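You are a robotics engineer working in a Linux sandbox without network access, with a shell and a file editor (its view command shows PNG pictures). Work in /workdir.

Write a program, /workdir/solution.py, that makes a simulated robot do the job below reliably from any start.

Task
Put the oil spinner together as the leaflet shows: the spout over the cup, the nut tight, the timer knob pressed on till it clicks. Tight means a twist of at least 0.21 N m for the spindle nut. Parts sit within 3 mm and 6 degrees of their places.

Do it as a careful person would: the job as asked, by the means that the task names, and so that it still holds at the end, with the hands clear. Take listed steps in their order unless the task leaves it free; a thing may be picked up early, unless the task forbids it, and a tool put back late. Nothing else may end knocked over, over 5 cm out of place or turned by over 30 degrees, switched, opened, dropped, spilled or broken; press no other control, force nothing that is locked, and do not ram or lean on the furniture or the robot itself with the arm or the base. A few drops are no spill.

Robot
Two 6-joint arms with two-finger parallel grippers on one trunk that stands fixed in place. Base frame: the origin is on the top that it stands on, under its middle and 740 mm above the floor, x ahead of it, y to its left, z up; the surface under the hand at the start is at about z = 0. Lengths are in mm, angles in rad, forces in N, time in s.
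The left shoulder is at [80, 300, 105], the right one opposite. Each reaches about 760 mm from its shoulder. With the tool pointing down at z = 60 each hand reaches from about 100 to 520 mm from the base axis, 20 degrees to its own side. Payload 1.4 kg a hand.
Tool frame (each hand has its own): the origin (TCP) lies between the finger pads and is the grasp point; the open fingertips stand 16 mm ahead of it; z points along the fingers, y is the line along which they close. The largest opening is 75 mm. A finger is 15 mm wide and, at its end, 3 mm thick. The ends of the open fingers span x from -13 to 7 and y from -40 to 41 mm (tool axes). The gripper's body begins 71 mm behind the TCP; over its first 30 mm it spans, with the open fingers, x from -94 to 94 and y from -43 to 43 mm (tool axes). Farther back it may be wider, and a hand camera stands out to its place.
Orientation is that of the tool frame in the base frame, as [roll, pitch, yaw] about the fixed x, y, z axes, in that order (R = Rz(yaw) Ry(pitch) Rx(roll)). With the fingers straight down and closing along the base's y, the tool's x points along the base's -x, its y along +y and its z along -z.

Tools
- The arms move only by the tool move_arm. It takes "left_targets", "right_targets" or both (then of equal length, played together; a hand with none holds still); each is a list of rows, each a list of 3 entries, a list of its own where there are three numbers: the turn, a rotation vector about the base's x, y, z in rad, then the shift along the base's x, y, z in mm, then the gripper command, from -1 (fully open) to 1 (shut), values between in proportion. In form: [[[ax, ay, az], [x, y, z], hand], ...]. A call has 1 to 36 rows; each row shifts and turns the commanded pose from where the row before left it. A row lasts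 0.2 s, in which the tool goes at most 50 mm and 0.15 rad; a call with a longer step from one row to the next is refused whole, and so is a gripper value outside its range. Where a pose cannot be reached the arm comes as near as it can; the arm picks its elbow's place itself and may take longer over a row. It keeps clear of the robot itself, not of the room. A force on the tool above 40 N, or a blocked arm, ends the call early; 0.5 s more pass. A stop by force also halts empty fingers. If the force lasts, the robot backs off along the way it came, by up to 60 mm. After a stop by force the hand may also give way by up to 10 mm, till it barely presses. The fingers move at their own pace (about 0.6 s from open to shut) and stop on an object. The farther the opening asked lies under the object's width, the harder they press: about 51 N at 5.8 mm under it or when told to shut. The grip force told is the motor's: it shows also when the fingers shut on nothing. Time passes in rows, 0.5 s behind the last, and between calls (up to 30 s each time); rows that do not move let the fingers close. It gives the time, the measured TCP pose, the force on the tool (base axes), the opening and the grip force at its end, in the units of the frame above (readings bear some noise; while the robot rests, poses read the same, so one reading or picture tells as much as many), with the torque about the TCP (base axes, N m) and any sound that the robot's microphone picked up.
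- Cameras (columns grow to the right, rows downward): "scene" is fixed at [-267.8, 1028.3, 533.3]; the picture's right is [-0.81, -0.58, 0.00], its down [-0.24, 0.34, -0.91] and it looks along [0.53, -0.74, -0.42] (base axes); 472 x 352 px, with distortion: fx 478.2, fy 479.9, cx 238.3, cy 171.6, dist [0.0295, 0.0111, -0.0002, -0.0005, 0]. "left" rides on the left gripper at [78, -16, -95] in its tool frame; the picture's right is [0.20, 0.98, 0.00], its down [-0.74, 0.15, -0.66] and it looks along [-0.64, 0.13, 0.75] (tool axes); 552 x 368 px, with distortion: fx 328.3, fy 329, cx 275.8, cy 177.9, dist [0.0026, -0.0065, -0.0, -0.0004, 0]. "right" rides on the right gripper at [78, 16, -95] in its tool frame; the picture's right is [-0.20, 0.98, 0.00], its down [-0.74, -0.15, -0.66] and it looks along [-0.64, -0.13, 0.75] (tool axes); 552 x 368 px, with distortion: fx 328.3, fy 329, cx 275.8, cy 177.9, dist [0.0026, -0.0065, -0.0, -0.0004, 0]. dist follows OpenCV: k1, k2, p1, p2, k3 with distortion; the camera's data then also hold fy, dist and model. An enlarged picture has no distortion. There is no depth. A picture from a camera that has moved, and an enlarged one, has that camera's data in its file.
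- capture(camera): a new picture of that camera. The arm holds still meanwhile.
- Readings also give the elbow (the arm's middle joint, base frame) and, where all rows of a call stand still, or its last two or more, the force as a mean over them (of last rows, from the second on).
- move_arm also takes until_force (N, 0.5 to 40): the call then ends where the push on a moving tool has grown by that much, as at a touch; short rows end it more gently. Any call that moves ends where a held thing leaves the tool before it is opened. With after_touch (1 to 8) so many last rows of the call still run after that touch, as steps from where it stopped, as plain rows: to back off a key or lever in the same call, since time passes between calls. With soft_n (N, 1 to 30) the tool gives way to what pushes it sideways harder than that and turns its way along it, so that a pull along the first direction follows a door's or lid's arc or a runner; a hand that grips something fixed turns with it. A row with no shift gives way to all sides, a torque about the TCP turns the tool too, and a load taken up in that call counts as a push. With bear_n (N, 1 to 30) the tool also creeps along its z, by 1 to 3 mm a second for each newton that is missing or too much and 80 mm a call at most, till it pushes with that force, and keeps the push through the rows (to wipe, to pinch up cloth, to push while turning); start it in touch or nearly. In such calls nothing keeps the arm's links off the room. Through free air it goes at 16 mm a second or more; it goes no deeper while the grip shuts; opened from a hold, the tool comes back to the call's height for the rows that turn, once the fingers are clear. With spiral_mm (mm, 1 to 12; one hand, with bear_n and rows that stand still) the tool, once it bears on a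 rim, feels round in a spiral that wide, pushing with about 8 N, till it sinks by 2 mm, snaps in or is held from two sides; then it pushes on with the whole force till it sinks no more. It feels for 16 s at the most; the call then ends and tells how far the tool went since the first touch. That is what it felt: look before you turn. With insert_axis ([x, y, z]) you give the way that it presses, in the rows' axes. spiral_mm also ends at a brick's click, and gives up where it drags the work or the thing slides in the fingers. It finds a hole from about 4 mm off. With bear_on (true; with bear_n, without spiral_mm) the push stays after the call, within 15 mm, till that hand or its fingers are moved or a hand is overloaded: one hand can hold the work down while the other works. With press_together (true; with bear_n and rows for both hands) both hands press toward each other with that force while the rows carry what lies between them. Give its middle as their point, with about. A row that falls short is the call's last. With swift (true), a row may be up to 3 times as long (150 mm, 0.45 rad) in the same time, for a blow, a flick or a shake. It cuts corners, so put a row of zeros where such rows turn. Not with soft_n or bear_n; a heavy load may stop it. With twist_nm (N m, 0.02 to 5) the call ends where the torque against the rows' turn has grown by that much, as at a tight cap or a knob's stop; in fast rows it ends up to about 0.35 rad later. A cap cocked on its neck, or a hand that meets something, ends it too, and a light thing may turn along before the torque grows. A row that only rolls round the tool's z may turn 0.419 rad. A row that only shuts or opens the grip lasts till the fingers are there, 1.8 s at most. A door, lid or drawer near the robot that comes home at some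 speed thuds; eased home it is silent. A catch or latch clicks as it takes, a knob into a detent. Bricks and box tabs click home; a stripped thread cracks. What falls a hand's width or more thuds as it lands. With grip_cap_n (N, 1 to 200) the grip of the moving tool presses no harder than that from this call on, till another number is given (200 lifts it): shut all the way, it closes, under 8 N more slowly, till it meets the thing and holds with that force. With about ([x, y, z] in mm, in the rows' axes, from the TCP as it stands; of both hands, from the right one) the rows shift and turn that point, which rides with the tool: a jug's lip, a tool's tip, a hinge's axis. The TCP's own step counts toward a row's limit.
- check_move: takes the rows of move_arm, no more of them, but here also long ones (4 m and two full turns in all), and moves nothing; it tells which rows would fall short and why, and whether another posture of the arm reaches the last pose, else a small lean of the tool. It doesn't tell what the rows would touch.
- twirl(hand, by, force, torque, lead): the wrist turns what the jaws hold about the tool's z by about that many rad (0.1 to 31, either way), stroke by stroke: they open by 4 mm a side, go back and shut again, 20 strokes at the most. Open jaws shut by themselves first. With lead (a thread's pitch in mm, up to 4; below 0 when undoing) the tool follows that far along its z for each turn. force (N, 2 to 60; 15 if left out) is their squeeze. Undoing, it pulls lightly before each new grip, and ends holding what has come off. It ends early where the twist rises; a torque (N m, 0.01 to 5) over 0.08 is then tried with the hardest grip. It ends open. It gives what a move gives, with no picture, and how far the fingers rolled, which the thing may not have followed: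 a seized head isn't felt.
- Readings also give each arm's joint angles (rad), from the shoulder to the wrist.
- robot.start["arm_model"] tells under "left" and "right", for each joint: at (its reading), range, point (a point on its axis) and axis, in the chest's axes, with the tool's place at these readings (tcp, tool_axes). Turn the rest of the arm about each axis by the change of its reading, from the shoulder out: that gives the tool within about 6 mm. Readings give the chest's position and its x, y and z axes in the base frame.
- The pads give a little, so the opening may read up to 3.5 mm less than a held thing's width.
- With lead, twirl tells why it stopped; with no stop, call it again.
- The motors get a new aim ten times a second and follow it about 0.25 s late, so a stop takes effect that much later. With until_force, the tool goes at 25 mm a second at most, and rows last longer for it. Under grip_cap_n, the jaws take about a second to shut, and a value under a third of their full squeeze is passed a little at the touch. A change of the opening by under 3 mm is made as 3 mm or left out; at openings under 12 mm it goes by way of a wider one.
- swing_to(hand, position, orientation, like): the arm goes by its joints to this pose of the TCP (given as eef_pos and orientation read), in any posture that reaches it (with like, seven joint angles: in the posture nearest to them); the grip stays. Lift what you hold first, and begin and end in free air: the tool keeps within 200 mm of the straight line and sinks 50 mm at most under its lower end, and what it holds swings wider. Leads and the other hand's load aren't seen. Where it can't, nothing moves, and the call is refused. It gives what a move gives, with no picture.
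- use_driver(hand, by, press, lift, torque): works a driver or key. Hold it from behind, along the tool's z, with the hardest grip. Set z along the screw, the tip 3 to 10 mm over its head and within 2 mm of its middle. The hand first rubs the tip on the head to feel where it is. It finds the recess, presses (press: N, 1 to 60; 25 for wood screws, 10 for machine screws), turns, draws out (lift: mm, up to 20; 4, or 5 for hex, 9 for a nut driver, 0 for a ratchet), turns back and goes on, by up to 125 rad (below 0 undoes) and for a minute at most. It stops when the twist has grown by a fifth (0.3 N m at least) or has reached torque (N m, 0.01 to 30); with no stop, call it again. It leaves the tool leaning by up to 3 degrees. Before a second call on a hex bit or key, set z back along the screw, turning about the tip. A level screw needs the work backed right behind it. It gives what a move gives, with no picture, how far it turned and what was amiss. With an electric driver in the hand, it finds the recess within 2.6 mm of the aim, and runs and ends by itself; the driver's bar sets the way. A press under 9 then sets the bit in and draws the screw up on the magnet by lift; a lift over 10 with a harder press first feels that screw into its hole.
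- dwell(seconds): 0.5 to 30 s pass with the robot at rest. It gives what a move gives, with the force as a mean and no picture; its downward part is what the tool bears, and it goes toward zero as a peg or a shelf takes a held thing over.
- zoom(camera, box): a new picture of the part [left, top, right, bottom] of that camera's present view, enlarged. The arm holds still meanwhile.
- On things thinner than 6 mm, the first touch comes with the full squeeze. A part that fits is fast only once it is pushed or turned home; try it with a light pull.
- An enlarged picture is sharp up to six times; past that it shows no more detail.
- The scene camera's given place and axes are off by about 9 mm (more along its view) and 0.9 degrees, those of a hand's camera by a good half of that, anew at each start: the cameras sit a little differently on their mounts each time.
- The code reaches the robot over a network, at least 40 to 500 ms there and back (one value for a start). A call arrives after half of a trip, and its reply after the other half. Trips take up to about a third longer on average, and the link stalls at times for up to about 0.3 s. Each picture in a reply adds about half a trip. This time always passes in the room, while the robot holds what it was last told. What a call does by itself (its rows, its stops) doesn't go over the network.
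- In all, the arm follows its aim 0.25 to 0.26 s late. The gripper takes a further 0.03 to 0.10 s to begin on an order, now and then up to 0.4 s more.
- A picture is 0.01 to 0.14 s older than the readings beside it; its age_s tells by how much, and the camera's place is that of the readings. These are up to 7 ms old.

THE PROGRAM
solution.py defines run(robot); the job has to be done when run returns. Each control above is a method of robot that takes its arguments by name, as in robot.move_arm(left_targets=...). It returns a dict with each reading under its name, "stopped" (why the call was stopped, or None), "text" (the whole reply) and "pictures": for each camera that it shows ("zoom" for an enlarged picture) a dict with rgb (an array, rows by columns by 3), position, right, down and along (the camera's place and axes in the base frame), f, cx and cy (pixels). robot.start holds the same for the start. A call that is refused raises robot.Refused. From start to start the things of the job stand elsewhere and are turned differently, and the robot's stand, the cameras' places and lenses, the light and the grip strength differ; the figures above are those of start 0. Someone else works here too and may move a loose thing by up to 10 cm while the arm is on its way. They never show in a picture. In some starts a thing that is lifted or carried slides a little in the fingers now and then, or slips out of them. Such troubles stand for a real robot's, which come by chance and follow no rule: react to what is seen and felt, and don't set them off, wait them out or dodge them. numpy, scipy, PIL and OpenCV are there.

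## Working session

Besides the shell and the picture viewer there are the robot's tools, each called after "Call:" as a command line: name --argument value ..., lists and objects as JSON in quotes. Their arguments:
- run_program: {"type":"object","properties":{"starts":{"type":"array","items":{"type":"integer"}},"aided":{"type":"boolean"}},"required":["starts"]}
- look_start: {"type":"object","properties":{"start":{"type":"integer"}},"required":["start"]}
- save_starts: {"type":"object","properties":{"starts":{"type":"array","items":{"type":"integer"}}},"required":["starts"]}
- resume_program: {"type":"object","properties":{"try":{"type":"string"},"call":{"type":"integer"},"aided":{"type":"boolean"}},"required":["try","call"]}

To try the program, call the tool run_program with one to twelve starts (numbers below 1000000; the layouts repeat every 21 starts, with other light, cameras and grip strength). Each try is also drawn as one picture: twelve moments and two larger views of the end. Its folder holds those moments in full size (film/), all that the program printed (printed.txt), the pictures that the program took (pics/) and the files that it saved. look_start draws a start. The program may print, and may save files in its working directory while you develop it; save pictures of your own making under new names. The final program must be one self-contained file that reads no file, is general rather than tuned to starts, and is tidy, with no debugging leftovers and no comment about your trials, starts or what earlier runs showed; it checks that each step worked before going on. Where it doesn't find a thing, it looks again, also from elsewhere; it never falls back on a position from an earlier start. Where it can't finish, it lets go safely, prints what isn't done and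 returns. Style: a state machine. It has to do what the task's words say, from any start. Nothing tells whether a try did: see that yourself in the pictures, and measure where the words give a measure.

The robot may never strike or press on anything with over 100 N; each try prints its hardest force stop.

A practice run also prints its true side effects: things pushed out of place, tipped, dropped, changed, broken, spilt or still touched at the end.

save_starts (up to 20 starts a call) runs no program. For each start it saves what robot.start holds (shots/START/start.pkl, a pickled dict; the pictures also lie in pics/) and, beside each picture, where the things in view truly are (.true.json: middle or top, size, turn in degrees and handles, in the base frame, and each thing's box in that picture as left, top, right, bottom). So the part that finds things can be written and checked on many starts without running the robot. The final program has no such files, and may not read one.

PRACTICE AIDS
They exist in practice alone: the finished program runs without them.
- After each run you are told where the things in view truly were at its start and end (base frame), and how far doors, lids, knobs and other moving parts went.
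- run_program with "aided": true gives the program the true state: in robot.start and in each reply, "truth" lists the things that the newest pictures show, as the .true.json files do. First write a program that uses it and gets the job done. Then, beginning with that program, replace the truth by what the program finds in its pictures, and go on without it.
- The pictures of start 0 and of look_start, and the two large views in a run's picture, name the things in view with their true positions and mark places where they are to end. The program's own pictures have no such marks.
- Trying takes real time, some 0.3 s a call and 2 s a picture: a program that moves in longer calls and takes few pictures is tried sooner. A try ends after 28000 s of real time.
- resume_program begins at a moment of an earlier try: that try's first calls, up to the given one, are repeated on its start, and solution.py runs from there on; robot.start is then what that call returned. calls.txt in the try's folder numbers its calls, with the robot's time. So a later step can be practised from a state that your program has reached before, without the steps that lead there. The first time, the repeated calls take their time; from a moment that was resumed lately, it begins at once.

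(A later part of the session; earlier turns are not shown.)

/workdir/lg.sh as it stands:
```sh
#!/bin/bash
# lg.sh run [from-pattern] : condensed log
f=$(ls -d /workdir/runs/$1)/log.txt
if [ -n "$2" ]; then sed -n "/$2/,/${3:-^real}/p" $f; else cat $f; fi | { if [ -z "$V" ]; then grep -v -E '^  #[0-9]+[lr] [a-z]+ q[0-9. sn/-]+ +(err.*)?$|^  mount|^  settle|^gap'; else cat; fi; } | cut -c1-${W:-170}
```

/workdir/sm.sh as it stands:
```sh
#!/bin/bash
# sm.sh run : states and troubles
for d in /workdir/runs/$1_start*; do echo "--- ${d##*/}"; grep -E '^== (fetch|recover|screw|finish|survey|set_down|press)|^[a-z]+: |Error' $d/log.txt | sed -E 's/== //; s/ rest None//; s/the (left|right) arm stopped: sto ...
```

```bash
cd /workdir; cat dev/e_plan.py dev/b_shapes.py
```

```text
# ---------------------------------------------------------------- planning

HEADINGS = np.arange(-180, 180, 6) * DEG
APPROACH = 42.0
LIFT = 40.0
ENOUGH = 7.0


@dataclass
class Plan:
    """A hand, its pose in the part's frame, and a resting place on the way (None: straight to the seat)."""
    hand: str
    grasp: np.ndarray
    rest: np.ndarray = None
    margin: float = 0.0


def seat_of(name):
    """A part's final pose in the spinner's frame; the drum's spout points to the cup."""
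    return frame(SHAPES[name].seat, turn(2, PI))


def open_gap(name, slack):
    return min(SHAPES[name].grip_width + slack + (8 if name == "drum" else 0), FULL_GAP)


def grasps_of(name):
    """Tool poses in a part's frame, and their leans. Along a row they differ only by the part's symmetry."""
    shape = SHAPES[name]
    if name == "drum":
        lean, side, place = (a.reshape(-1, 1) for a in np.meshgrid(np.arange(40, 76, 5) * DEG, (1, -1), HEADINGS))
        pads = np.stack([shape.radius * np.cos(place), shape.radius * np.sin(place), shape.grip_height + 0 * place], -1)
        return frame(pads, attitude(place + side * 86 * DEG, lean)) @ frame(-PAD), lean[:, 0]
    lean, heading = np.meshgrid(np.arange(-55, 76, 5) * DEG, HEADINGS, indexing="ij")
    return frame(shape.grip_height * UP, attitude(heading, lean)) @ frame(-PAD), lean[:, 0]


def tipped(grasps, angle):
    """The turn of a part about its foot that makes the fingers lean more, which lets the arm reach farther."""
    axes = grasps[..., :3, :3]
    return frame(rot=axes @ turn(1, -angle) @ np.swapaxes(axes, -1, -2))


def longest_run(flags):
    """The start and length of the longest stretch of true flags on a ring."""
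    runs = [(np.argmin(np.append(np.roll(flags, -first), False)), first) for first in range(len(flags))]
    return max(runs)[::-1]


def roomiest(margins):
    """The index of a good margin on a ring that also has good neighbours."""
    return np.argmax(margins + gaussian_filter1d(margins.clip(0), 3, mode="wrap") * (margins > margins.max() - 3))


class Planner:
    """Chooses hands, grasps and resting places by the margin (mm) that they leave to obstacles and joint limits."""

    def __init__(self, world):
        self.world = world

    def margins(self, hand, name, ways, gap, ground):
        """The least margin over several arrays of tool poses."""
        joints = [self.world.solve(hand, tools) for tools in ways]
        margin = np.minimum(100 * np.min([joint_room(q) for q in joints], axis=0), 22.0)
        for q in joints:
            fine = margin > 2
            margin[~fine] = 0
            if fine.any():
                free = self.world.clearance(hand, q[fine], gap, None, [name, OTHER[hand]], BOARD, ground - 9)
                margin[fine] = np.minimum(margin[fine], free)
        return margin

    def at_rest(self, hand, name, pose, grasps, own=True):
        """Margins for taking a part from a place, or for setting it down there."""
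        tools, gap = pose @ grasps, open_gap(name, 16)
        margin = self.margins(hand, name, [tools, tools @ frame(-APPROACH * UP), shifted(tools, LIFT * UP)], gap,
                              min(pose[2, 3], BOARD))
        if not own:
            return margin
        points, radii = gripper_spheres(gap, self.world.mounts[hand])
        return np.minimum(margin, 3 * solid_distance(apply(grasps[:, 0], points), radii, SHAPES[name].solids)[:, None])

    def at_seat(self, hand, name, grasps, tip=4 * DEG):
        """Margins for lowering a part into its seat; the drum may come in tipped."""
        shape, seat = SHAPES[name], self.world.pose("base") @ seat_of(name)
        ways = [shifted(seat @ tipped(grasps, share * tip * (name == "drum")) @ grasps, rise * UP)
                for share, rise in zip((0, 0.5, 1), np.linspace(shape.fall, shape.hover + 8, 3))]
        return self.margins(hand, name, ways, open_gap(name, 4), 6)

    def later(self, name, work):
        """Does some planning work in the world as it will be when a part's turn comes."""
        now = self.world.snapshot()
        for earlier in ORDER[:ORDER.index(name)]:
            self.world.put(earlier, self.world.pose("base") @ seat_of(earlier), np.zeros(6), "base")
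        result = work()
        self.world.restore(now)
        return result

    def seating_pose(self, hand, name):
        """The best pose in which the held part can come to its seat, and its margin."""
        grasp = inverse(self.world.poses[name])
        if name == "drum":
            tips = np.arange(0, 11, 2) * DEG
            margins = np.concatenate([self.at_seat(hand, name, grasp[None], tip) for tip in tips])
            return seat_of(name) @ tipped(grasp, tips[margins.clip(None, 10).argmax()]), margins.max()
        spins = frame(rot=turn(2, HEADINGS))
        margins = self.at_seat(hand, name, spins @ grasp)
        return seat_of(name) @ spins[roomiest(margins)], margins.max()

    def resting_poses(self, hand, name, rest):
        spins = frame(rot=turn(2, np.zeros(1) if name == "drum" else HEADINGS))
        return rest @ spins, self.at_rest(hand, name, rest, (spins @ inverse(self.world.poses[name]))[None], False)[0]

    def stroke(self):
        """The hand, lean and first and last heading of the longest clockwise sweep round the nut."""
        options, leans = [], np.arange(20, 66, 5) * DEG
        lean, heading = np.meshgrid(leans, HEADINGS, indexing="ij")
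        seat = self.world.position("base") + (SHAPES["nut"].seat[2] + SHAPES["nut"].grip_height) * UP
        tools = frame(seat, attitude(heading, lean)) @ frame(-PAD)
        for hand in HANDS:
            margins = self.margins(hand, "nut", [tools, shifted(tools, 8 * UP)], open_gap("nut", 14), 6)
            for row, margin in zip(leans, margins):
                first, count = longest_run(margin > 6)
                span = min(count - 1, 26) * 6 * DEG
                middle = HEADINGS[first] + (count - 1) * 3 * DEG
                options.append((span - 0.5 * row, hand, row, middle + span / 2, middle - span / 2))
        return max(options)[1:]

    def resting_places(self, name, lay):
        """Free poses where a part can be set down to be taken anew, the likelier ones first."""
        world, shape = self.world, SHAPES[name]
        places = block(np.arange(130, 480, 25), np.arange(-400, 440, 25), [BOARD / 2])
        poses = frame(places[np.argsort(np.hypot(places[:, 0] - 250, places[:, 1] - world.position("base")[1] / 2))])
        if name == "drum":
            places = lay[:3, 3] + block((0, -40), (0, -40, 40), [0])
            poses = frame(places[:, None], turn(2, np.arange(0, 360, 20) * DEG)).reshape(-1, 4, 4)
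        skins = apply(poses, shape.skin)
        free = foot_distance(skins).min(1) - 10
        for other in world.poses:
            if other != name:
                local = apply(inverse(world.pose(other)), skins)
                free = np.minimum(free, solid_distance(local, np.zeros(len(shape.skin)), SHAPES[other].solids))
        poses = poses[free > (12 if name == "drum" else 25)]
        return list(poses[:30] if name == "drum" else poses[:100:4])

    def ledges(self, name):
        """Raised places on the spinner from which the knob can be taken at a steep lean."""
        if name != "knob":
            return []
        corners = [[132, 15, 60], [132, -15, 60], [0, 0, SHAPES["lid"].seat[2] + SHAPES["lid"].height]]
        return [self.world.pose("base") @ frame(place) for place in corners[:2 + (self.world.carrier.get("lid") == "base")]]

    def plan(self, name, rested=False, shunned=()):
        """The best way to bring a part nearer to its seat; None if there is none."""
        grasps, leans = grasps_of(name)
        pose = self.world.pose(name)
        liking = -abs(leans / DEG - SHAPES[name].lean) * 0.08
        taking = {hand: self.at_rest(hand, name, pose, grasps) for hand in HANDS}
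        if max(margins.max() for margins in taking.values()) < 3:
            return None
        seating = self.later(name, lambda: {hand: self.at_seat(hand, name, grasps).max(1) for hand in HANDS})
        for hand, grasp in shunned:
            taking[hand][np.linalg.norm(grasps[..., :3, :3] - grasp[:3, :3], axis=(-1, -2)) < 0.5] -= 5

        def best(leaving, rest):
            options = []
            for hand in HANDS:
                margin = np.minimum(taking[hand].max(1), leaving[hand])
                row = np.argmax(margin + liking * (margin > ENOUGH) - 9 * (margin <= ENOUGH))
                options.append(Plan(hand, grasps[row, roomiest(taking[hand][row])], rest, margin[row]))
            return max(options, key=lambda option: option.margin)

        choice = best(seating, None)
        if choice.margin > (3 if rested else ENOUGH):
            return choice
        for rest in self.ledges(name) + self.resting_places(name, pose):
            if name != "drum" and np.linalg.norm((rest - pose)[:3, 3]) < 15:
                continue
            onward = self.later(name, lambda: max(np.minimum(self.at_rest(hand, name, rest, grasps).max(1),
                                                             seating[hand]).max() for hand in HANDS))
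            if onward > choice.margin + 1.5:
                option = best({hand: np.minimum(self.at_rest(hand, name, rest, grasps).max(1), 4 + onward)
                               for hand in HANDS}, rest)
                option.margin = min(option.margin, onward) - 1.5
                choice = max(choice, option, key=lambda plan: plan.margin)
            if choice.margin > min(11, max(row.max() for row in seating.values()) - 3):
                break
        return choice if choice.margin > 1.5 else None


# ---------------------------------------------------------------- shapes

HOVER = 8.0


@dataclass
class Piece:
    """A convex piece whose outline, between two heights, shows as an edge."""
    points: np.ndarray
    colour: str = ""
    samples: int = 48
    slack: float = 0.25
    heights: tuple = (-np.inf, np.inf)


@dataclass
class Shape:
    """A part: its edges, its bulk as upright cylinders (x, y, radius, low, high, wall), its grip and its seat.

    entry is the height at which it meets the spinner, fall how far it may slide down the spindle
    by itself, and play how well it must line up (mm sideways, degrees of tilt, degrees of turn).
    """
    pieces: list
    solids: list
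    radius: float
    height: float
    colour: str = ""
    mass: float = 0.02
    grip_height: float = 0.0
    grip_width: float = 0.0
    squeeze: float = 25.0
    lean: float = 25.0
    seat: tuple = (0, 0, 0)
    entry: float = 0.0
    fall: float = 0.0
    play: tuple = (1.2, 2.0, 12.0)
    skin: np.ndarray = field(init=False)
    opaque: list = None

    def __post_init__(self):
        self.opaque = self.opaque or self.solids
        self.hover = self.entry - self.seat[2] + HOVER
        self.footprint = max(radius for x, y, radius, *_ in self.solids if x == y == 0)
        self.skin = np.vstack([lathe((radius, low), (radius, (low + high) / 2), (radius, high), at=(x, y),
                                     steps=int(6 + radius / 4)) for x, y, radius, low, high, _ in self.solids])


def lathe(*profile, at=(0, 0), steps=64):
    angles = np.linspace(0, 2 * PI, steps, endpoint=False)
    return np.vstack([np.column_stack([at[0] + r * np.cos(angles), at[1] + r * np.sin(angles), np.full(steps, z)])
                      for r, z in profile])


def fillet(radius, height, size):
    return [(radius - size + size * np.cos(a), height - size + size * np.sin(a)) for a in np.linspace(0, PI / 2, 5)]


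def block(xs, ys, zs):
    return np.array([[x, y, z] for x in xs for y in ys for z in zs], float)


def washer(radius, height, bevel, colour):
    body = lathe((radius - bevel, 0), (radius, bevel), (radius, height - bevel), (radius - bevel, height))
    return [Piece(body, colour, 70), Piece(lathe((6.9, height)), "", 16)]


BOARD = 8.0
SPINDLE_TOP = 222.0
TIMER_X = 116.8
RING_X = -130.0
TIMER_BOX = np.vstack([lathe((3.3, 6), *fillet(3.3, 55.1, 3.3), at=(x, y), steps=16)
                       for x in (73, 142) for y in (-26.8, 26.8)])
SPOUT = Piece(np.vstack([lathe((5.8, 0), steps=20)[:, ::-1] + end for end in ([88.7, 0, 9.6], [128.3, 0, 8.6])]),
              "", 34, 0.3)
PRONG = np.vstack([block((-96.1, -91.4), (7.6, 12.6), (70, 96.9)), block((-96.1, -91.4), (11, 12.6), [102.9])])
LID_KNOB = [(0, 0, 15.6, 46.8, 60, 0), (0, 0, 11.8, 34, 46.8, 0)]
SHAPES = {
    "base": Shape(
        [Piece(lathe((90.2, 8), *fillet(90.2, 84.3, 9)), "blue", 90, 0.4),
         Piece(TIMER_BOX, "blue", 50, 0.4),
         Piece(lathe((4.7, 109), (4.7, 204), steps=24), "", 50, 0.25, (111, 202)),
         Piece(lathe((3.7, 204), (3.7, 220), (2.7, SPINDLE_TOP), steps=24), "", 24, 0.25, (206, np.inf)),
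         Piece(lathe((15.1, 85), (15.1, 104.4), (10.5, 109)), "", 20, 0.4),
         Piece(lathe((3, 55), (3, 67.5), (2, 69), at=(TIMER_X, 0), steps=24), "", 14, 0.25, (56, np.inf))]
        + [Piece(PRONG * [1, side, 1], "black", 14, 0.4, (84, np.inf)) for side in (1, -1)],
        [(0, 0, 90.2, 6, 78, 0), (0, 0, 84, 78, 84.5, 0), (0, 0, 15, 84, 107, 0), (0, 0, 4.5, 107, SPINDLE_TOP, 0),
         (TIMER_X, 0, 3, 55, 69, 0), (RING_X, 0, 32, 0, 15, 3), (-94, -10, 3.2, 70, 103, 0), (-94, 10, 3.2, 70, 103, 0)]
        + [(x, y, 17, 0, 55, 0) for x in (95, 113, 131) for y in (-15, 15)]
        + [(x, 0, radius, 0, 5, 0) for x, radius in ((-120, 58), (0, 105), (105, 55))],
        90.5, 80, "blue"),
    "cup": Shape(
        [Piece(lathe((25.4, 0), (26.4, 1), (28, 56)), "yellow", 70), Piece(lathe((26.4, 56)), "", 40)],
        [(0, 0, 27.2, 0, 56, 2)], 28, 56, "yellow",
        grip_height=42, grip_width=55, squeeze=9, seat=(RING_X, 0, 8), entry=16, play=(1.0, 2.0, 12.0)),
    "drum": Shape(
        [Piece(lathe((90, 126.5), (89, 128)), "", 80, 0.3), Piece(lathe((86, 127)), "", 80, 0.3),
         Piece(lathe((85.8, 0), (89, 3.2), (89, 120)), "", 70, 0.4, (-1, 118)), Piece(lathe((19.4, 16.8)), "", 16, 0.5)],
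        [(0, 0, 89, 0, 128, 3), (0, 0, 87, 0, 2, 0), (0, 0, 19.5, 0, 17, 3)]
        + [(x, 0, 6, 3, 15, 0) for x in (98, 110, 122)],
        88, 128, "steel", mass=0.35, grip_height=108, grip_width=3, squeeze=200, lean=52,
        seat=(0, 0, 85), entry=SPINDLE_TOP, play=(1.3, 0.9, 0.6)),
    "seal": Shape(washer(22, 12, 1.5, "red"), [(0, 0, 22, 0, 12, 0)], 21, 12, "red",
                  grip_height=10.5, grip_width=44, squeeze=14, seat=(0, 0, 109), entry=SPINDLE_TOP, fall=55),
    "hub": Shape(washer(27, 16, 0.8, "brass"), [(0, 0, 27, 0, 16, 0)], 26.5, 16, "brass", mass=0.2,
                 grip_height=11.5, grip_width=54, squeeze=30, seat=(0, 0, 121), entry=SPINDLE_TOP, fall=45),
    "basket": Shape(
        [Piece(lathe((75, 68.5), (74, 70)), "", 80, 0.3), Piece(lathe((72.4, 69)), "", 80, 0.3),
         Piece(lathe((10.7, 3), (10.7, 70)), "", 40, 0.3, (10, np.inf)), Piece(lathe((5.6, 69)), "black", 14, 0.4),
         Piece(lathe((74.4, 0), (74.4, 66)), "", 40, 0.8, (4, 64))],
        [(0, 0, 75, 0, 70, 2.5), (0, 0, 73, 0, 2, 0), (0, 0, 10.7, 0, 70, 0)], 73.7, 70, "steel", mass=0.2,
        grip_height=54, grip_width=21.4, squeeze=35, seat=(0, 0, 137), entry=SPINDLE_TOP, play=(0.9, 1.0, 12.0)),
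    "nut": Shape(
        [Piece(lathe((15.2, 9.9), (15.8, 10.5), (15.8, 23.4), (15.2, 24)), "black", 60),
         Piece(lathe((7.8, 0), (7.8, 9.9)), "black", 24), Piece(lathe((4.2, 24)), "", 12)],
        [(0, 0, 16, 10, 24, 0), (0, 0, 7.8, 0, 10, 0)], 15.5, 24, "black",
        grip_height=19, grip_width=32, squeeze=22, lean=32, seat=(0, 0, 207), entry=SPINDLE_TOP,
        play=(0.7, 1.5, 12.0)),
    "lid": Shape(
        [Piece(lathe((14.6, 46.8), (15.6, 47.8), *fillet(15.6, 60, 2)), "black", 44),
         Piece(lathe((11.8, 34), (11.8, 46.8)), "black", 16, 0.4), Piece(lathe((92, 7.3), (92, 9.3)), "", 100, 0.4)],
        LID_KNOB + [(0, 0, 92, 7, 11, 0), (0, 0, 84.5, 0, 16, 0),
         (0, 0, 68, 16, 26, 0), (0, 0, 42, 26, 35, 0)], 15, 60, "black", mass=0.12,
        grip_height=55, grip_width=31, squeeze=30, lean=35, seat=(0, 0, 206), entry=213,
        play=(0.9, 1.0, 12.0), opaque=LID_KNOB),
    "knob": Shape(
        [Piece(lathe((15, 0), (15, 12), (13.2, 20), (12, 21)), "white", 60),
         Piece(lathe((12.7, 20.5)), "white", 30, 0.7)], [(0, 0, 15, 0, 21, 0)],
        13.5, 21, "white", grip_height=13, grip_width=30, squeeze=200, lean=0, seat=(TIMER_X, 0, 60.5), entry=69,
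        play=(0.6, 1.5, 8.0)),
}
ORDER = ("cup", "drum", "seal", "hub", "basket", "nut", "lid", "knob")

# A finger, from its inner face outwards: height along the tool, reach along -x, thickness.
FINGER_LEVELS = [(16, -6, 3.5), (7, -14, 5), (-4, -25, 7.5), (-15, -38, 12), (-27, -54, 17), (-36, -72, 22),
                 (-43, -96, 27), (-57, -96, 28), (-70, -94, 22)]
FINGER = np.vstack([block(np.linspace(6.5, reach, int((6.5 - reach) / 11) + 2), (1, thickness), [z])
                    for z, reach, thickness in FINGER_LEVELS])
FINGER_PLANES = np.unique(ConvexHull(FINGER).equations.round(5), axis=0)
HOUSING = block(np.linspace(-94, 6, 7), np.linspace(-43, 43, 6), (-71, -88))
HOUSING_PLANES = np.unique(ConvexHull(np.vstack([HOUSING, block((-75, -13), (-31, 31), [-200])])).equations.round(5),
                           axis=0)
TIP = np.vstack([block((5.4, -5.3), (1.1, 2.7), [16]), block((6.4, -6.3), (1.1, 3.7), [15]),
                 block((6.5, -23.1), (1.1, 7), [-4])])
FINGERTIPS = [Piece((TIP + [0, FULL_GAP / 2, 0]) * [1, side, 1], "black", 50, 0.2, (-2, np.inf)) for side in (1, -1)]
PAD = np.array([0.0, 0.0, 10.0])
```

```bash
cd /workdir; cat dev/c_world.py dev/z_dev.py dev/st.py dev/t29.py dev/t30.py
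```

```text
# ---------------------------------------------------------------- what is known of the world

ARM_DOUBT = np.concatenate([np.array([0.6, 0.8, 0.8, 3.0, 1.6, 2.4]) * DEG, np.array([0, 0.1, 0.15, 0.3, 0.4, 0.4]) * DEG,
                            np.array([0.12, 0.15, 0.15, 0.25, 0.25, 0.25]) * DEG, spread([3, 3, 6], 0.5),
                            spread(2.5, [0.4, 0.8, 0.1])])
OFFSETS, FLEX, WANDER, MOUNT, STAND = (slice(k, k + 6) for k in range(0, 30, 6))
LEAFLET_X = 535.0


class World:
    """A Kalman filter over both arms' errors and the poses of the parts.

    An arm's true joints are its readings plus fixed offsets, flex under gravity and a
    slowly wandering rest; the arm as a whole also stands a little off. A part's pose is
    kept relative to what carries it: the table (None), the spinner's base or a hand.
    """

    def __init__(self, mounts, joints):
        self.mounts, self.joints, self.first_joints = mounts, dict(joints), joints
        self.slots = {hand: slice(30 * i, 30 * i + 30) for i, hand in enumerate(HANDS)}
        self.slots.update({name: slice(60 + 6 * i, 66 + 6 * i) for i, name in enumerate(SHAPES)})
        self.state = np.zeros(60 + 6 * len(SHAPES))
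        self.covariance = np.diag(np.concatenate([ARM_DOUBT, ARM_DOUBT, np.zeros(6 * len(SHAPES))]) ** 2)
        self.poses, self.carrier = {}, {}
        self.gap = dict.fromkeys(HANDS, FULL_GAP)
        self.evidence = dict.fromkeys(SHAPES, 0.0)
        self.daring = 0.0

    def sure(self, name):
        return self.evidence[name] >= 1

    @property
    def unexplored(self):
        """The height up to which there may be things that have not been located."""
        tops = [SHAPES[name].skin[:, 2].max() for name in SHAPES if not self.sure(name) and not self.carrier.get(name)]
        return max(tops + [41.0]) + 14

    def held(self, hand):
        return next((name for name in self.poses if self.carrier[name] == hand), None)

    def load(self, hand):
        name = self.held(hand)
        if name is None:
            return 0.0, np.zeros(3)
        return SHAPES[name].mass, apply(self.poses[name], [UP * SHAPES[name].height / 3])[0]

    def joint_errors(self, hand, q, state=None):
        arm = (self.state if state is None else state)[..., self.slots[hand]]
        return arm[..., OFFSETS] + arm[..., FLEX] * gravity_torques(hand, q, self.load(hand)) + arm[..., WANDER]

    def stand(self, hand, state=None):
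        """How the whole arm is displaced. In its first posture the TCP is about where it reads."""
        arm, first = (self.state if state is None else state)[..., self.slots[hand]], self.first_joints[hand]
        offset = forward(hand, first + arm[..., OFFSETS])[..., :3, 3]
        return frame(forward(hand, first)[:3, 3]) @ from_twist(arm[..., STAND]) @ frame(-offset)

    def forward(self, hand, q, state=None):
        """The tool's true pose at some joint readings."""
        return self.stand(hand, state) @ forward(hand, q + self.joint_errors(hand, q, state))

    def solve(self, hand, pose):
        """The joint readings at which the tool truly has some pose(s)."""
        q = solve(hand, inverse(self.stand(hand)) @ pose)
        return q - self.joint_errors(hand, q - self.state[self.slots[hand]][OFFSETS])

    def tool(self, hand, state=None):
        return self.forward(hand, self.joints[hand], state)

    def links(self, hand):
        centres, radii = link_spheres(hand, self.joints[hand] + self.joint_errors(hand, self.joints[hand]))
        return apply(self.stand(hand), centres), radii

    def mount(self, hand, state=None):
        return self.mounts[hand] @ from_twist((self.state if state is None else state)[..., self.slots[hand]][..., MOUNT])

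    def camera(self, hand, state=None):
        return self.tool(hand, state) @ self.mount(hand, state)

    def pose(self, name, state=None):
        if name in HANDS:
            return self.tool(name, state)
        pose = self.poses[name] if state is None else self.poses[name] @ from_twist(state[..., self.slots[name]])
        return pose if self.carrier[name] is None else self.pose(self.carrier[name], state) @ pose

    def position(self, name):
        return self.pose(name)[:3, 3]

    def read(self, hand, joints, gap):
        """Takes new readings; the farther the arm went, the less its wandering error stays the same."""
        travel = np.linalg.norm(joints - self.joints[hand])
        kept = np.exp(-travel / 1.0 - (0.01 if travel > 0.004 else 0))
        index = np.arange(len(self.state))[self.slots[hand]][WANDER]
        self.state[index] *= kept
        self.covariance[index] *= kept
        self.covariance[:, index] *= kept
        self.covariance[index, index] += (1 - kept ** 2) * ARM_DOUBT[WANDER] ** 2
        self.joints[hand], self.gap[hand] = joints, gap

    def put(self, name, pose, doubt, carrier=None):
        """Starts a part's estimate afresh from a pose in the base frame."""
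        slot = self.slots[name]
        self.poses[name] = pose if carrier is None else inverse(self.pose(carrier)) @ pose
        self.carrier[name] = carrier
        self.covariance[slot], self.covariance[:, slot] = 0, 0
        self.covariance[slot, slot] = np.diag(doubt ** 2)

    def hand_over(self, name, carrier):
        """Gives a part another carrier, keeping what is known of its pose."""
        states = self.state + 1e-5 * np.vstack([np.zeros(len(self.state)), np.eye(len(self.state))])
        poses = self.pose(name, states)
        if carrier:
            poses = inverse(self.pose(carrier, states)) @ poses
        change = np.eye(len(self.state))
        change[self.slots[name]] = to_twist(inverse(poses[0]) @ poses[1:]).T / 1e-5
        self.covariance = change @ self.covariance @ change.T
        self.poses[name], self.carrier[name] = poses[0], carrier

    def loosen(self, name, covariance):
        self.covariance[self.slots[name], self.slots[name]] += covariance

    def spin(self, name, angle, doubt):
        """Turns a part about its own axis, with some new doubt of that turn."""
        change = np.eye(len(self.state))
        change[self.slots[name], self.slots[name]] = np.kron(np.eye(2), turn(2, -angle))
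        self.covariance = change @ self.covariance @ change.T
        self.poses[name] = self.poses[name] @ frame(rot=turn(2, angle))
        self.loosen(name, np.diag([0, 0, 0, 0, 0, doubt ** 2]))

    def about_pads(self, name, doubt):
        """The covariance that a held part's pose gets from sliding and turning between the pads (tool axes)."""
        back = inverse(self.poses[name])
        lever = np.kron(np.eye(2), back[:3, :3])
        lever[:3, 3:] = np.cross(apply(back, [PAD])[0], back[:3, :3].T).T
        return lever @ np.diag(doubt ** 2) @ lever.T

    def snapshot(self):
        return self.state.copy(), self.covariance.copy(), dict(self.poses), dict(self.carrier)

    def restore(self, snapshot):
        self.state, self.covariance, self.poses, self.carrier = (item.copy() for item in snapshot)

    def linearise(self, viewer, name, state):
        """A thing's pose in a hand's camera or in a part's frame, and how its twist changes with the state."""
        step = 1e-5
        states = state + step * np.vstack([np.zeros(len(state)), np.eye(len(state))])
        poses = inverse((self.camera if viewer in HANDS else self.pose)(viewer, states)) @ self.pose(name, states)
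        return poses[0], to_twist(inverse(poses[0]) @ poses[1:]).T / step

    def expect(self, viewer, name):
        pose, jacobian = self.linearise(viewer, name, self.state)
        return pose, jacobian @ self.covariance @ jacobian.T + np.diag(spread(0.1, 0.03) ** 2)

    def update(self, hand, name, fit):
        change = np.zeros(len(self.state))
        for _ in range(3):
            pose, jacobian = self.linearise(hand, name, self.state + change)
            twist = to_twist(inverse(fit.pose) @ pose) - jacobian @ change
            cross = self.covariance @ jacobian.T
            gain = cross @ np.linalg.inv(np.eye(6) + fit.information @ jacobian @ cross)
            change = gain @ (fit.vector - fit.information @ twist)
        self.state += change
        self.covariance -= gain @ fit.information @ cross.T
        self.covariance = (self.covariance + self.covariance.T) / 2
        for part in self.poses:
            self.poses[part] = self.poses[part] @ from_twist(self.state[self.slots[part]])
        self.state[60:] = 0

    def hidden(self, eye, points, ignore=(), hands=HANDS):
        """Which points (base frame) the parts and the arms hide from an eye."""
        result = np.zeros(np.broadcast_shapes(eye.shape, points.shape)[:-1], bool)
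        for name in self.poses:
            if name not in ignore:
                back = inverse(self.pose(name))
                result |= behind_solids(apply(back, eye), apply(back, points), SHAPES[name].opaque)
        for hand in hands:
            back = inverse(self.tool(hand))
            result |= behind_gripper(apply(back, eye), apply(back, points), self.gap[hand], 1.5)
            centres, radii = self.links(hand)
            result |= behind_spheres(eye, points, centres[4:], 0.7 * radii[4:])
        return result

    def clearance(self, hand, q, gap=None, held=None, ignore=(), floor=BOARD, finger_floor=None):
        """The least distance from the arm, at each row of joint angles, to anything around it.

        held is a (name, pose in the tool) pair. floor is the height below which things may lie.
        An arm that is to be ignored is taken to wait at its home. The robot keeps clear of its
        own body anyway, so that may be taken to be slimmer by the world's daring.
        """
        q = q + self.joint_errors(hand, q)
        points, radii, tool_count = arm_spheres(hand, q, self.gap[hand] if gap is None else gap, self.mounts[hand])
        if held:
            skin = apply(forward(hand, q) @ held[1], SHAPES[held[0]].skin).astype(np.float32)
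            points = np.concatenate([skin, points], 1)
            radii = np.concatenate([np.zeros(skin.shape[1], np.float32), radii])
            tool_count += skin.shape[1]
        shoulder, elbow = chain(hand, q)[1][:2]
        upper = np.stack([shoulder + share * (elbow - shoulder) for share in (0, 0.25, 0.5)], 1)
        own = np.linalg.norm(points[:, :tool_count:2, None] - upper[:, None], axis=-1).min(-1) - 54
        foot = (foot_distance(points[:, :tool_count]) - radii[:tool_count]).min(1)
        points = apply(self.stand(hand), points)
        x, y, z = np.moveaxis(points, -1, 0)
        floor = np.where(radii > 0, floor, floor if finger_floor is None else finger_floor)
        spinner_y = self.position("base")[1] if "base" in self.poses else 0.0
        leaflet = np.maximum(np.maximum((LEAFLET_X + 0.58 * z - x) * 0.86, abs(y - spinner_y) - 250), z - 270)
        pole = np.hypot(x + np.maximum(z - 60, 0) * 0.15, y) - 55
        least = (np.minimum(np.minimum(z - floor, 730 - x), np.minimum(leaflet, pole)) - radii).min(1)
        for name in self.poses:
            if name not in ignore and self.carrier[name] != hand:
                local = apply(inverse(self.pose(name)).astype(np.float32), points)
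                least = np.minimum(least, solid_distance(local, radii, SHAPES[name].solids))
        other = link_spheres(OTHER[hand], home(OTHER[hand])) if OTHER[hand] in ignore else self.links(OTHER[hand])
        least = np.minimum(least, sphere_distance(points[:, ::2], radii[::2], *other) - 20)
        return np.minimum(least, np.minimum(foot, (own - radii[:tool_count:2]).min(1)) + self.daring)


def solid_distance(points, radii, solids):
    least = np.full(len(points), 1e3)
    reach = max(np.hypot(x, y) + radius for x, y, radius, *_ in solids)
    near = (np.hypot(points[..., 0], points[..., 1]) < reach + radii + 40) & (points[..., 2] < SPINDLE_TOP + radii + 40)
    if near.any():
        rows, columns = np.nonzero(near)
        px, py, pz = points[near].T
        distance = np.full(len(rows), 1e3)
        for x, y, radius, low, high, wall in solids:
            out = np.hypot(px - x, py - y) - radius
            out = np.maximum(out, -out - wall) if wall else out
            over = np.maximum(low - pz, pz - high)
            gap = np.hypot(np.maximum(out, 0), np.maximum(over, 0)) + np.minimum(np.maximum(out, over), 0)
            distance = np.minimum(distance, gap)
        np.minimum.at(least, rows, distance - radii[columns])
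    return least


def foot_distance(points):
    """The distance to the nearer of the boxes that the robot keeps free round the arms' feet."""
    out = np.stack([abs(points[..., 0] - 66) - 41, abs(abs(points[..., 1]) - 300) - 114, points[..., 2] - 57], -1)
    return np.linalg.norm(out.clip(0), axis=-1) + out.max(-1).clip(None, 0)


def sphere_distance(points, radii, centres, sizes):
    squares = (points ** 2).sum(-1)[..., None] - 2 * points @ centres.T + (centres ** 2).sum(-1)
    return ((np.sqrt(np.maximum(squares, 0)) - sizes).min(-1) - radii).min(-1)


def link_spheres(hand, q):
    """A few large spheres that cover a whole arm."""
    tool, (shoulder, elbow, wrist, middle) = chain(hand, q)
    gripper = apply(tool, [[0, -30, -8], [0, 30, -8], [-45, -25, -62], [-45, 25, -62], [-44, 0, -125],
                           [80, 0, -100], [30, 0, -110]])
    links = [shoulder - 70 * UP, middle] + [a + share * (b - a) for a, b in ((shoulder, elbow), (elbow, wrist))
                                            for share in (0.1, 0.4, 0.7, 1.0)]
    return np.vstack([gripper, links]), np.array([30, 30, 62, 62, 50, 34, 25, 60, 70] + [55] * 8)


def gripper_spheres(gap, mount):
    """Points with radii on the gripper and its camera, in the tool's frame."""
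    camera = mount[:3, 3] - 6 * mount[:3, 2]
    stalk = [camera + share * (np.array([-18, 0, -118]) - camera) for share in np.linspace(0.15, 0.9, 7)]
    fingers = [(FINGER + [0, gap / 2, 0]) * [1, side, 1] for side in (1, -1)]
    motors = [[-44, 0, -108], [-44, 0, -135], [-44, 0, -166], [-85, 0, -103]]
    points = np.vstack([camera, stalk, motors, *fingers, HOUSING])
    radii = np.zeros(len(points))
    radii[:12] = [14] + [7] * 7 + [32, 32, 36, 20]
    return points, radii


def arm_spheres(hand, q, gap, mount):
    """Points with radii on the gripper and the outer links, for rows of joint angles."""
    tool, (_, elbow, wrist, middle) = chain(hand, q)
    local, radii = gripper_spheres(gap, mount)
    outward = (turn(2, q[:, 0]) @ turn(1, q[:, 1:4].sum(-1) - PI))[..., 0]
    links = [middle + 55 * outward, middle + 80 * outward, (wrist + middle) / 2]
    links += [wrist + share * (elbow - wrist) for share in (0, 0.2, 0.4, 0.6, 0.8)]
    points = np.concatenate([apply(tool, local), np.stack(links, 1)], 1)
    return points.astype(np.float32), np.concatenate([radii, [38, 38, 40] + [48] * 5]).astype(np.float32), len(local)


# ======== dev wrapper
import pickle,signal,time,sys,traceback,os
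np.set_printoptions(precision=1,suppress=True,linewidth=190)
class Spy:
    def __init__(s,robot):
        s.r=robot;s.start=robot.start;s.Refused=robot.Refused;s.log=[('start',{},robot.start)];s.n=0;s.truth={};s.t=0;s.real=0;s.note(robot.start)
    def note(s,r):
        s.t=r.get('time',s.t)
        for t in r.get('truth',[]): s.truth[t['name'].split()[-1]]=t
    def __getattr__(s,n):
        def f(**k):
            t=time.time();r=getattr(s.r,n)(**k);s.real+=time.time()-t;s.n+=1;s.note(r);s.log.append((n,k,r))
            extra=[l for l in r['text'].split('\n')[0:] if not l.startswith(('left_','right_','time','chest','head pan','hardest','left joints','right joints','truth')) and n not in('capture','zoom')]
            if r.get('stopped') or extra or k.get('bear_n'): print(f'  #{s.n} {n} STOP',r.get('stopped'),extra)
            return r
        return f
DG=np.array([1,1,1,57.3,57.3,57.3])
def LOG(*a): print(*a)
def FORCE(arm): return f"F{np.array(arm.reply[arm.hand+'_contact_force'])} T{np.array(arm.reply[arm.hand+'_ft_torque'])*100}"
def TRUTH(n):
    t=SPY.truth.get(n);return t and (t['centre'],t['yaw'],t['tilt'])
def save_job(job,state):
    plain=lambda o,skip:{k:v for k,v in vars(o).items() if k not in skip}
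    d=dict(n=SPY.n,state=state,start=SPY.start,truth=SPY.truth,world=plain(job.world,()),arms={h:plain(a,('robot','world','rng')) for h,a in job.arms.items()},eyes=plain(job.eyes,('robot','world','arms','rng','blank')),job=plain(job,('robot','rng','world','arms','eyes','planner','plan','onward')),plan=job.plan and vars(job.plan))
    for a in d['arms'].values(): a['reply']={k:v for k,v in a['reply'].items() if k!='pictures'}
    if SPY.n>30 and not vars(job).get('press'): pickle.dump(d,open(f'st{SPY.n:04d}_{state}.pkl','wb'))
def load_job(robot):
    import glob
    t=robot.start['time'];best=None
    for f in [g for r in RESUME for g in sorted(glob.glob(f'/workdir/runs/{r}.pkl'))]:
        d=pickle.load(open(f,'rb'));a=max(d['arms'].values(),key=lambda a:a['reply']['time'])['reply']
        e=abs(a['time']-t)*.1+sum(abs(np.array(a[h+'_eef_pos'])-robot.start[h+'_eef_pos']).sum() for h in HANDS) if 'left_eef_pos' in robot.start else abs(a['time']-t)
        if best is None or e<best[0]: best=(e,d,f)
    e,d,f=best;print('RESUME',f,e)
    SPY.start=d['start'];SPY.n=d['n'];SPY.truth=d['truth'];SPY.log=[SPY.log[0]]*(d['n']+1);job=Job(SPY)
    vars(job.world).update(d['world']);vars(job.eyes).update(d['eyes']);vars(job).update(d['job']);job.plan=d['plan'] and Plan(**d['plan'])
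    for h,a in job.arms.items(): vars(a).update(d['arms'][h])
    job.onward=job.choose;job.prepare=getattr(job,d['state']);return job
RESUME=[];SPY=None;JOB=[None];PICS=[]
def truthpose(t):
    n=t['name'].split()[-1];c=np.array(t['centre'],float);y=t['yaw']*DEG
    if n=='base': return frame([c[0],c[1],0],turn(2,y))@frame([6.5,0,0])
    c[2]-=t['size'][2]/2
    if n=='drum': return frame(c,turn(2,y+PI))@frame([-19,0,0])
    return frame(c)
def terr(w,name):
    if name not in SPY.truth or name not in w.poses: return ''
    T=truthpose(SPY.truth[name]);P=w.pose(name);e=(P[:3,3]+(P[:3,2]-UP)*SHAPES[name].height/2)-T[:3,3]
    return f'err {e} tilt {tilt_of(P)/DEG:.1f}/{SPY.truth[name]["tilt"]}'+(f' yaw {wrap(yaw_of(P)-yaw_of(T))/DEG:.1f}' if name in('base','drum') else '')
def overlay(pic,fit,col,txt):
    if not hasattr(pic,'im'): pic.im=(pic.rgb**.8*255).astype(np.uint8).copy();pic.k=0;pic.n=SPY.n
    if fit:
        for u,wt in zip(pic.project(apply(fit.pose,fit.lines.points)),fit.weight): cv2.circle(pic.im,tuple(np.int32(u*8)),9,col if wt>.3 else (255,0,0),-1,cv2.LINE_AA,3)
    pic.k+=bool(txt) or pic.k==0;cv2.putText(pic.im,f'#{pic.n}{pic.hand[0]} '+txt,(4,368-16*pic.k+8),0,.5,(255,255,0),1,cv2.LINE_AA)
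    cv2.imwrite(f'o{pic.n:03d}{pic.hand[0]}.jpg',pic.im[...,::-1])
_fm=fit_model;LAST=[None]
def fit_model(*a):
    LAST[0]=_fm(*a);return LAST[0]
def _wrap(cls,name,after):
    f=getattr(cls,name)
    def g(self,*a,**k):
        r=f(self,*a,**k);after(self,r,*a,**k);return r
    setattr(cls,name,g)
def fdesc(f): return 'none' if not f else f'q{f.quality:.2f} s{f.surprise:.0f} n{f.lines.count} '+'/'.join(f'{f.share(i)*10:.0f}' if (f.lines.which==i).any() else '-' for i in range(f.lines.which.max()+1))
def _tr(s,r,pic,name,*a,**k):
    if not LAST[0] or LAST[0].lines.count<16: return overlay(pic,None,0,'')
    if r and s.world.carrier[name] is None and name not in('base',JOB[0].part): return overlay(pic,LAST[0],(255,0,255),'')
    print(f'  #{SPY.n}{pic.hand[0]} {name}',fdesc(LAST[0]),'' if r else 'REJ',terr(s.world,name) if r else '');overlay(pic,LAST[0],(255,0,255) if r else (0,128,255),name+' '+fdesc(LAST[0]))
_wrap(Eyes,'track',_tr)
def _ad(s,r,pic,name,fit): print(f'  #{SPY.n}{pic.hand[0]} NEW {name}',fdesc(fit),s.world.position(name),terr(s.world,name));overlay(pic,fit,(0,255,0),'new '+name+' '+fdesc(fit))
_wrap(Eyes,'adopt',_ad)
_wrap(Eyes,'calibrate_mount',lambda s,r,pic:print('  mount',pic.hand,fdesc(LAST[0]),s.world.state[s.world.slots[pic.hand]][MOUNT]*[1,1,1,57,57,57]) if SPY.n<12 else 0)
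def _pic(s,r,*a,**k): PICS.append((SPY.n,r.hand,s.world.snapshot(),dict(s.world.joints),dict(s.world.gap)))
_wrap(Eyes,'capture',_pic);_wrap(Eyes,'zoom',_pic)
def _state(name):
    f=getattr(Job,name)
    def g(self):
        p=self.plan;print(f'== {name} {self.part} #{SPY.n} t{SPY.t:.0f}'+(f' {p.hand} lean {np.arctan2(-p.grasp[2,0],-p.grasp[2,2])/DEG:.0f} m{p.margin:.0f} rest {None if p.rest is None else p.rest[:3,3]}' if name=='fetch' else ''));save_job(self,name);return f(self)
    setattr(Job,name,g)
for _n in 'find_spinner survey choose fetch set_down carry enter lower screw press check recover finish'.split(): _state(_n)
_wrap(World,'update',lambda s,r,h,n,f:UPD.__setitem__(0,f));UPD=[0]
_wrap(Eyes,'track_spout',lambda s,r,pic:r and (print(f'  #{SPY.n}{pic.hand[0]} spout',fdesc(UPD[0]),terr(s.world,'drum')),overlay(pic,UPD[0],(0,255,255),'spout')))
class Watchdog(BaseException): pass
def _alarm(*a): raise Watchdog()
def run(robot):
    global SPY
    signal.signal(signal.SIGALRM,_alarm);signal.alarm(LIMIT);t0=time.time();SPY=Spy(robot);job=None
    so=sys.stdout;sys.stdout=open('log.txt','w',buffering=1)
    try:
        job=JOB[0]=load_job(robot) if RESUME else Job(SPY);MAIN(job)
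    except BaseException: traceback.print_exc(file=sys.stdout);so.write(traceback.format_exc()[-400:])
    signal.alarm(0)
    msg=f'real {time.time()-t0:.0f}s (robot {SPY.real:.0f}) cpu {time.process_time():.0f} calls {SPY.n} pics {len(PICS)}';print(msg);so.write(msg+'\n')
    for h in HANDS: print(h,'arm',job.world.state[job.world.slots[h]][:12]/DEG*10)
    sys.stdout=so;print('left to do',job.to_do,{k:v for k,v in job.troubles.items() if v})
    pickle.dump(dict(log=SPY.log,pics=PICS,mounts=job.world.mounts),open('log.pkl','wb'))

def MAIN(job): job.run()
import sys,pickle,glob,re,time; sys.path.insert(0,'/workdir'); import solution as S; import numpy as np
from solution import *
class Dummy:
    class Refused(Exception): pass
    def __init__(s,start): s.start=start
def load(pat):
    f=sorted(glob.glob(f'/workdir/runs/{pat}.pkl'))[0]; d=pickle.load(open(f,'rb')); job=Job(Dummy(d['start']))
    vars(job.world).update(d['world']);vars(job.eyes).update(d['eyes']);vars(job).update(d['job']);job.plan=d['plan'] and Plan(**d['plan'])
    for h,a in job.arms.items(): vars(a).update(d['arms'][h])
    return job
import sys,json,glob,pickle; sys.path.insert(0,'/workdir/dev')
from st import *
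def layout(s):
    job=Job(Dummy(pickle.load(open(f'/workdir/shots/{s}/start.pkl','rb')))); w=job.world; th={}
    for f in glob.glob(f'/workdir/shots/{s}/pics/*.true.json'):
        d=json.load(open(f))
        for t in (d if isinstance(d,list) else d.get('things',d.get('truth',[]))): th[t['name'].split()[-1]]=t
    for n in SHAPES:
        w.evidence[n]=2
        if n in th: w.put(n,truthpose(th[n]),np.zeros(6))
    for h in HANDS: w.joints[h]=home(h)
    return job
STARTS=[0,1,2,3,5,6,7,8,10,13,14,15,17,18,19]
if __name__=='__main__':
  for s in STARTS[int(sys.argv[1])::2]:
    j=layout(s);w=j.world;w.put('cup',w.pose('base')@seat_of('cup'),np.zeros(6),'base')
    p=j.plan=j.planner.plan('drum');j.part='drum';out=f'{s} {yaw_of(w.pose("base"))/DEG:.0f} {p.hand} lean {np.arctan2(-p.grasp[2,0],-p.grasp[2,2])/DEG:.0f} m{p.margin:.0f} rest {p.rest is not None}:'
    if p.rest is not None:
        w.put('drum',p.rest,np.zeros(6));p=j.plan=j.planner.plan('drum',True);out+=f' {p.hand} m{p.margin:.0f}'
    w.poses['drum']=inverse(p.grasp);w.carrier['drum']=p.hand;w.gap[p.hand]=2
    start=shifted(w.pose('base')@seat_of('drum'),31*UP)@p.grasp;other=OTHER[p.hand]
    for a in range(-120,121,20):
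        q=w.solve(p.hand,turned_about(start,w.position('base'),a*DEG))
        if joint_room(q)<.03 or w.clearance(p.hand,q[None])[0]<4: out+='   -   ';continue
        w.joints[p.hand]=q;t=w.pose('drum')[:3,1]
        v=next(j.eyes.viewpoints(other,j.spout_points(),(200,560),(5,75),apart=t,most_shared=.85,margin=26),None)
        if v is None: out+='   x   ';continue
        c=(w.forward(other,v[0])@w.mount(other))[:3,3];d=j.spout_points().mean(0)-c
        out+=f' {v[1].mean()*9.9:.0f}/{abs(d@t)/np.linalg.norm(d)*10:.0f}/{np.linalg.norm(d)/100:.0f}'+('*' if a==0 else ' ')
    print(out,flush=True)
from t29 import *
for s in STARTS[int(sys.argv[1])::2]:
    j=layout(s);w=j.world;P=j.planner;out=f'{s} {round(yaw_of(w.pose("base"))/DEG)}:';t=time.time()
    def show(name,p):
        if p is None: return f' {name} NONE;'
        return f' {name} {p.hand[0]}{np.arctan2(-p.grasp[2,0],-p.grasp[2,2])/DEG:.0f} m{p.margin:.0f}'+('' if p.rest is None else f' via{p.rest[:3,3].round().astype(int)}')+';'
    for name in ORDER:
        if name=='drum' and 'knob' in w.poses:
            p=P.plan('knob');out+=show('k0',p)
            if p and p.rest is not None: w.put('knob',p.rest,np.zeros(6))
        if name in w.poses: out+=show(name,P.plan(name,name=='knob'))
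        if name=='nut': h,l,a,b=P.stroke();out+=f' [{h[0]}{l/DEG:.0f} {(a-b)/DEG:.0f}]'
        if name!='knob': w.put(name,w.pose('base')@seat_of(name),np.zeros(6),'base')
    print(out,f'{time.time()-t:.0f}s',flush=True)
```

```bash
cd /workdir; ./sm.sh 019; W=200 ./lg.sh 019_start14 "== choose knob" | head -120
```

```text
--- 019_start0
survey base #18 t45 | drum #39 t102 left/45 m22 | lid #82 t174 right/60 m22 | lid: the right arm finds no free way | lid: it cannot be seated as it is held | set_down lid #98 t200 | lid #109 t221 right/60 m22 | knob #155 t296 left/-25 m5 | press knob #193 t338 | finish knob #204 t355 | 
--- 019_start1
survey base #16 t36 | knob #37 t91 left/10 m8 rest [347.5  51.1  60. ] | knob: it is no longer where it lay | knob #49 t112 left/10 m8 rest [348.2  50.7  60. ] | set_down knob #59 t129 | drum #81 t169 left/50 m22 | drum: the left arm cannot reach there | lid #129 t255 right/60 m18 | lid: it is no longer where it lay | lid #144 t283 right/60 m18 | knob #189 t373 right/-40 m7 | press knob #213 t402 | finish knob #222 t415 | 
--- 019_start10
survey base #21 t59 | drum #65 t176 left/55 m14 | drum:  the arm was blocked | lid #115 t260 right/40 m21 | knob #167 t342 left/-35 m6 | knob: the left arm cannot reach there | press knob #254 t452 | finish knob #263 t467 | 
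--- 019_start14
survey base #23 t56 | drum #41 t105 left/50 m13 rest [437.7 164.6   5.7] | set_down drum #51 t120 | drum #63 t145 right/55 m14 | lid #102 t211 right/40 m21 | knob #143 t274 right/-30 m4 | knob: it cannot be seated as it is held | set_down knob #153 t293 | knob #165 t312 right/-30 m4 | knob: the right arm finds no free way | knob: the right arm finds no free way | set_down knob #176 t325 | knob #188 t346 right/-30 m4 | knob: the right arm finds no free way | knob: the right arm finds no free way | knob: the right arm finds no free way | set_down knob #200 t360 | knob #211 t382 right/-30 m4 | knob: the right arm finds no free way | knob: the right arm finds no free way | knob: the right arm finds no free way | finish knob #223 t396 | set_down knob #223 t396 | 
--- 019_start3
survey base #21 t56 | seal #39 t106 left/-0 m10 rest [155. 150.   4.] | set_down seal #49 t138 | seal #62 t164 right/30 m11 | seal: it sticks on the spindle | seal: it sticks on the spindle | seal: it sticks on the spindle | set_down seal #117 t242 | seal #134 t274 right/30 m11 | seal: it sticks on the spindle | seal: it sticks on the spindle | seal: it sticks on the spindle | set_down seal #186 t351 | seal #201 t382 right/25 m11 | seal: it sticks on the spindle | seal: it sticks on the spindle | seal: it sticks on the spindle | finish seal #258 t462 | set_down seal #259 t466 | 
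--- 019_start5
survey base #25 t56 | knob #43 t107 left/20 m2 rest [494.1  57.7  60. ] | set_down knob #53 t122 | drum #73 t164 left/45 m20 rest [427.9 351.6   8.1] | set_down drum #86 t181 | drum #101 t207 left/45 m22 | lid #138 t270 right/50 m21 | knob #193 t343 left/-30 m2 rest [230. -25.   4.] | set_down knob #204 t356 | knob #217 t387 left/40 m2 rest [362.  66. 266.] | set_down knob #231 t403 | knob #248 t432 right/-55 m4 | knob: the right arm finds no free way | knob: the right arm finds no free way | knob: the right arm finds no free way | set_down knob #260 t454 | knob: the arm finds no place to set it down | set_down knob #260 t454 | knob: the arm finds no place to set it down | set_down knob #260 t454 | knob: the arm finds no place to set it down | set_down knob #260 t454 | knob: the arm finds no place to set it down | set_down knob #260 t454 | knob: the arm finds no place to set it down | set_down knob #260 t454 | knob: the arm finds no place to set it down | finish knob #260 t454 | set_down knob #260 t454 | 
== choose knob #162 t308
== fetch knob #165 t312 right lean -30 m4 rest None
== carry knob #176 t325
knob: the right arm finds no free way
== recover knob #176 t325
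== carry knob #176 t325
knob: the right arm finds no free way
== recover knob #176 t325
== set_down knob #176 t325
touch 6 lag 1.4 [ 1.3  0.3  5.9  0.2 -0.1  0.1] F[ 0.3 -0.6  0.1] T[ 0. -2. -1.]
touch 9 lag 0.6 [ 1.6 -0.2  2.1  0.2 -0.1  0.1] F[-0.8 -0.1  1.5] T[-2.  1. -1.]
touch 12 lag 2.7 [ 1.9  0.2  1.2  0.3 -0.1  0.1] F[-1.1 -1.   2.7] T[-1.  6.  1.]
touch 15 lag 5.6 [ 2.2  0.3  1.2  0.3 -0.3  0.1] F[-1.1  0.9  3.8] T[-3. 12.  0.]
== choose knob #185 t342
== fetch knob #188 t346 right lean -30 m4 rest None
== carry knob #200 t360
knob: the right arm finds no free way
== recover knob #200 t360
== carry knob #200 t360
knob: the right arm finds no free way
== recover knob #200 t360
== carry knob #200 t360
knob: the right arm finds no free way
== recover knob #200 t360
== set_down knob #200 t360
touch 6 lag 1.9 [-0.6  0.4  3.9  0.2  0.1  0.3] F[0.3 0.3 0.4] T[-1.  0.  3.]
touch 9 lag 2.5 [-0.5  1.2  1.5  0.5 -0.   0.4] F[-0.1 -0.7  0.5] T[ 3.  2. -1.]
touch 12 lag 5.0 [-0.3  1.3  1.   0.5 -0.   0.4] F[-1.5 -0.9 -0.5] T[-2.  2. -1.]
== choose knob #208 t378
== fetch knob #211 t382 right lean -30 m4 rest None
== carry knob #223 t396
knob: the right arm finds no free way
== recover knob #223 t396
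== carry knob #223 t396
knob: the right arm finds no free way
== recover knob #223 t396
== carry knob #223 t396
knob: the right arm finds no free way
== finish knob #223 t396
== set_down knob #223 t396
touch 6 lag -1.0 [ 0.   0.1  5.2  0.1  0.2 -0.2] F[-0.2  2.9  1.2] T[-3.  2.  2.]
touch 9 lag -0.2 [-0.1  1.9  3.   0.4  0.1 -0.1] F[-0.2 -2.   0.6] T[-2.  1. -1.]
touch 12 lag 1.4 [ 0.   0.1  1.7  0.1 -0.  -0.1] F[-0.6  3.8  2.7] T[-1.  9.  3.]
touch 15 lag 3.8 [ 0.3  2.2  1.   0.5 -0.2 -0.1] F[-0.6 -3.3  2.4] T[-2.  3.  2.]
touch 18 lag 6.4 [ 0.2  2.3  0.6  0.5 -0.3 -0.1] F[-1.   0.7  4.1] T[-3.  7. -5.]
Not done: knob
real 474s (robot 421) cpu 51 calls 236 pics 82
```

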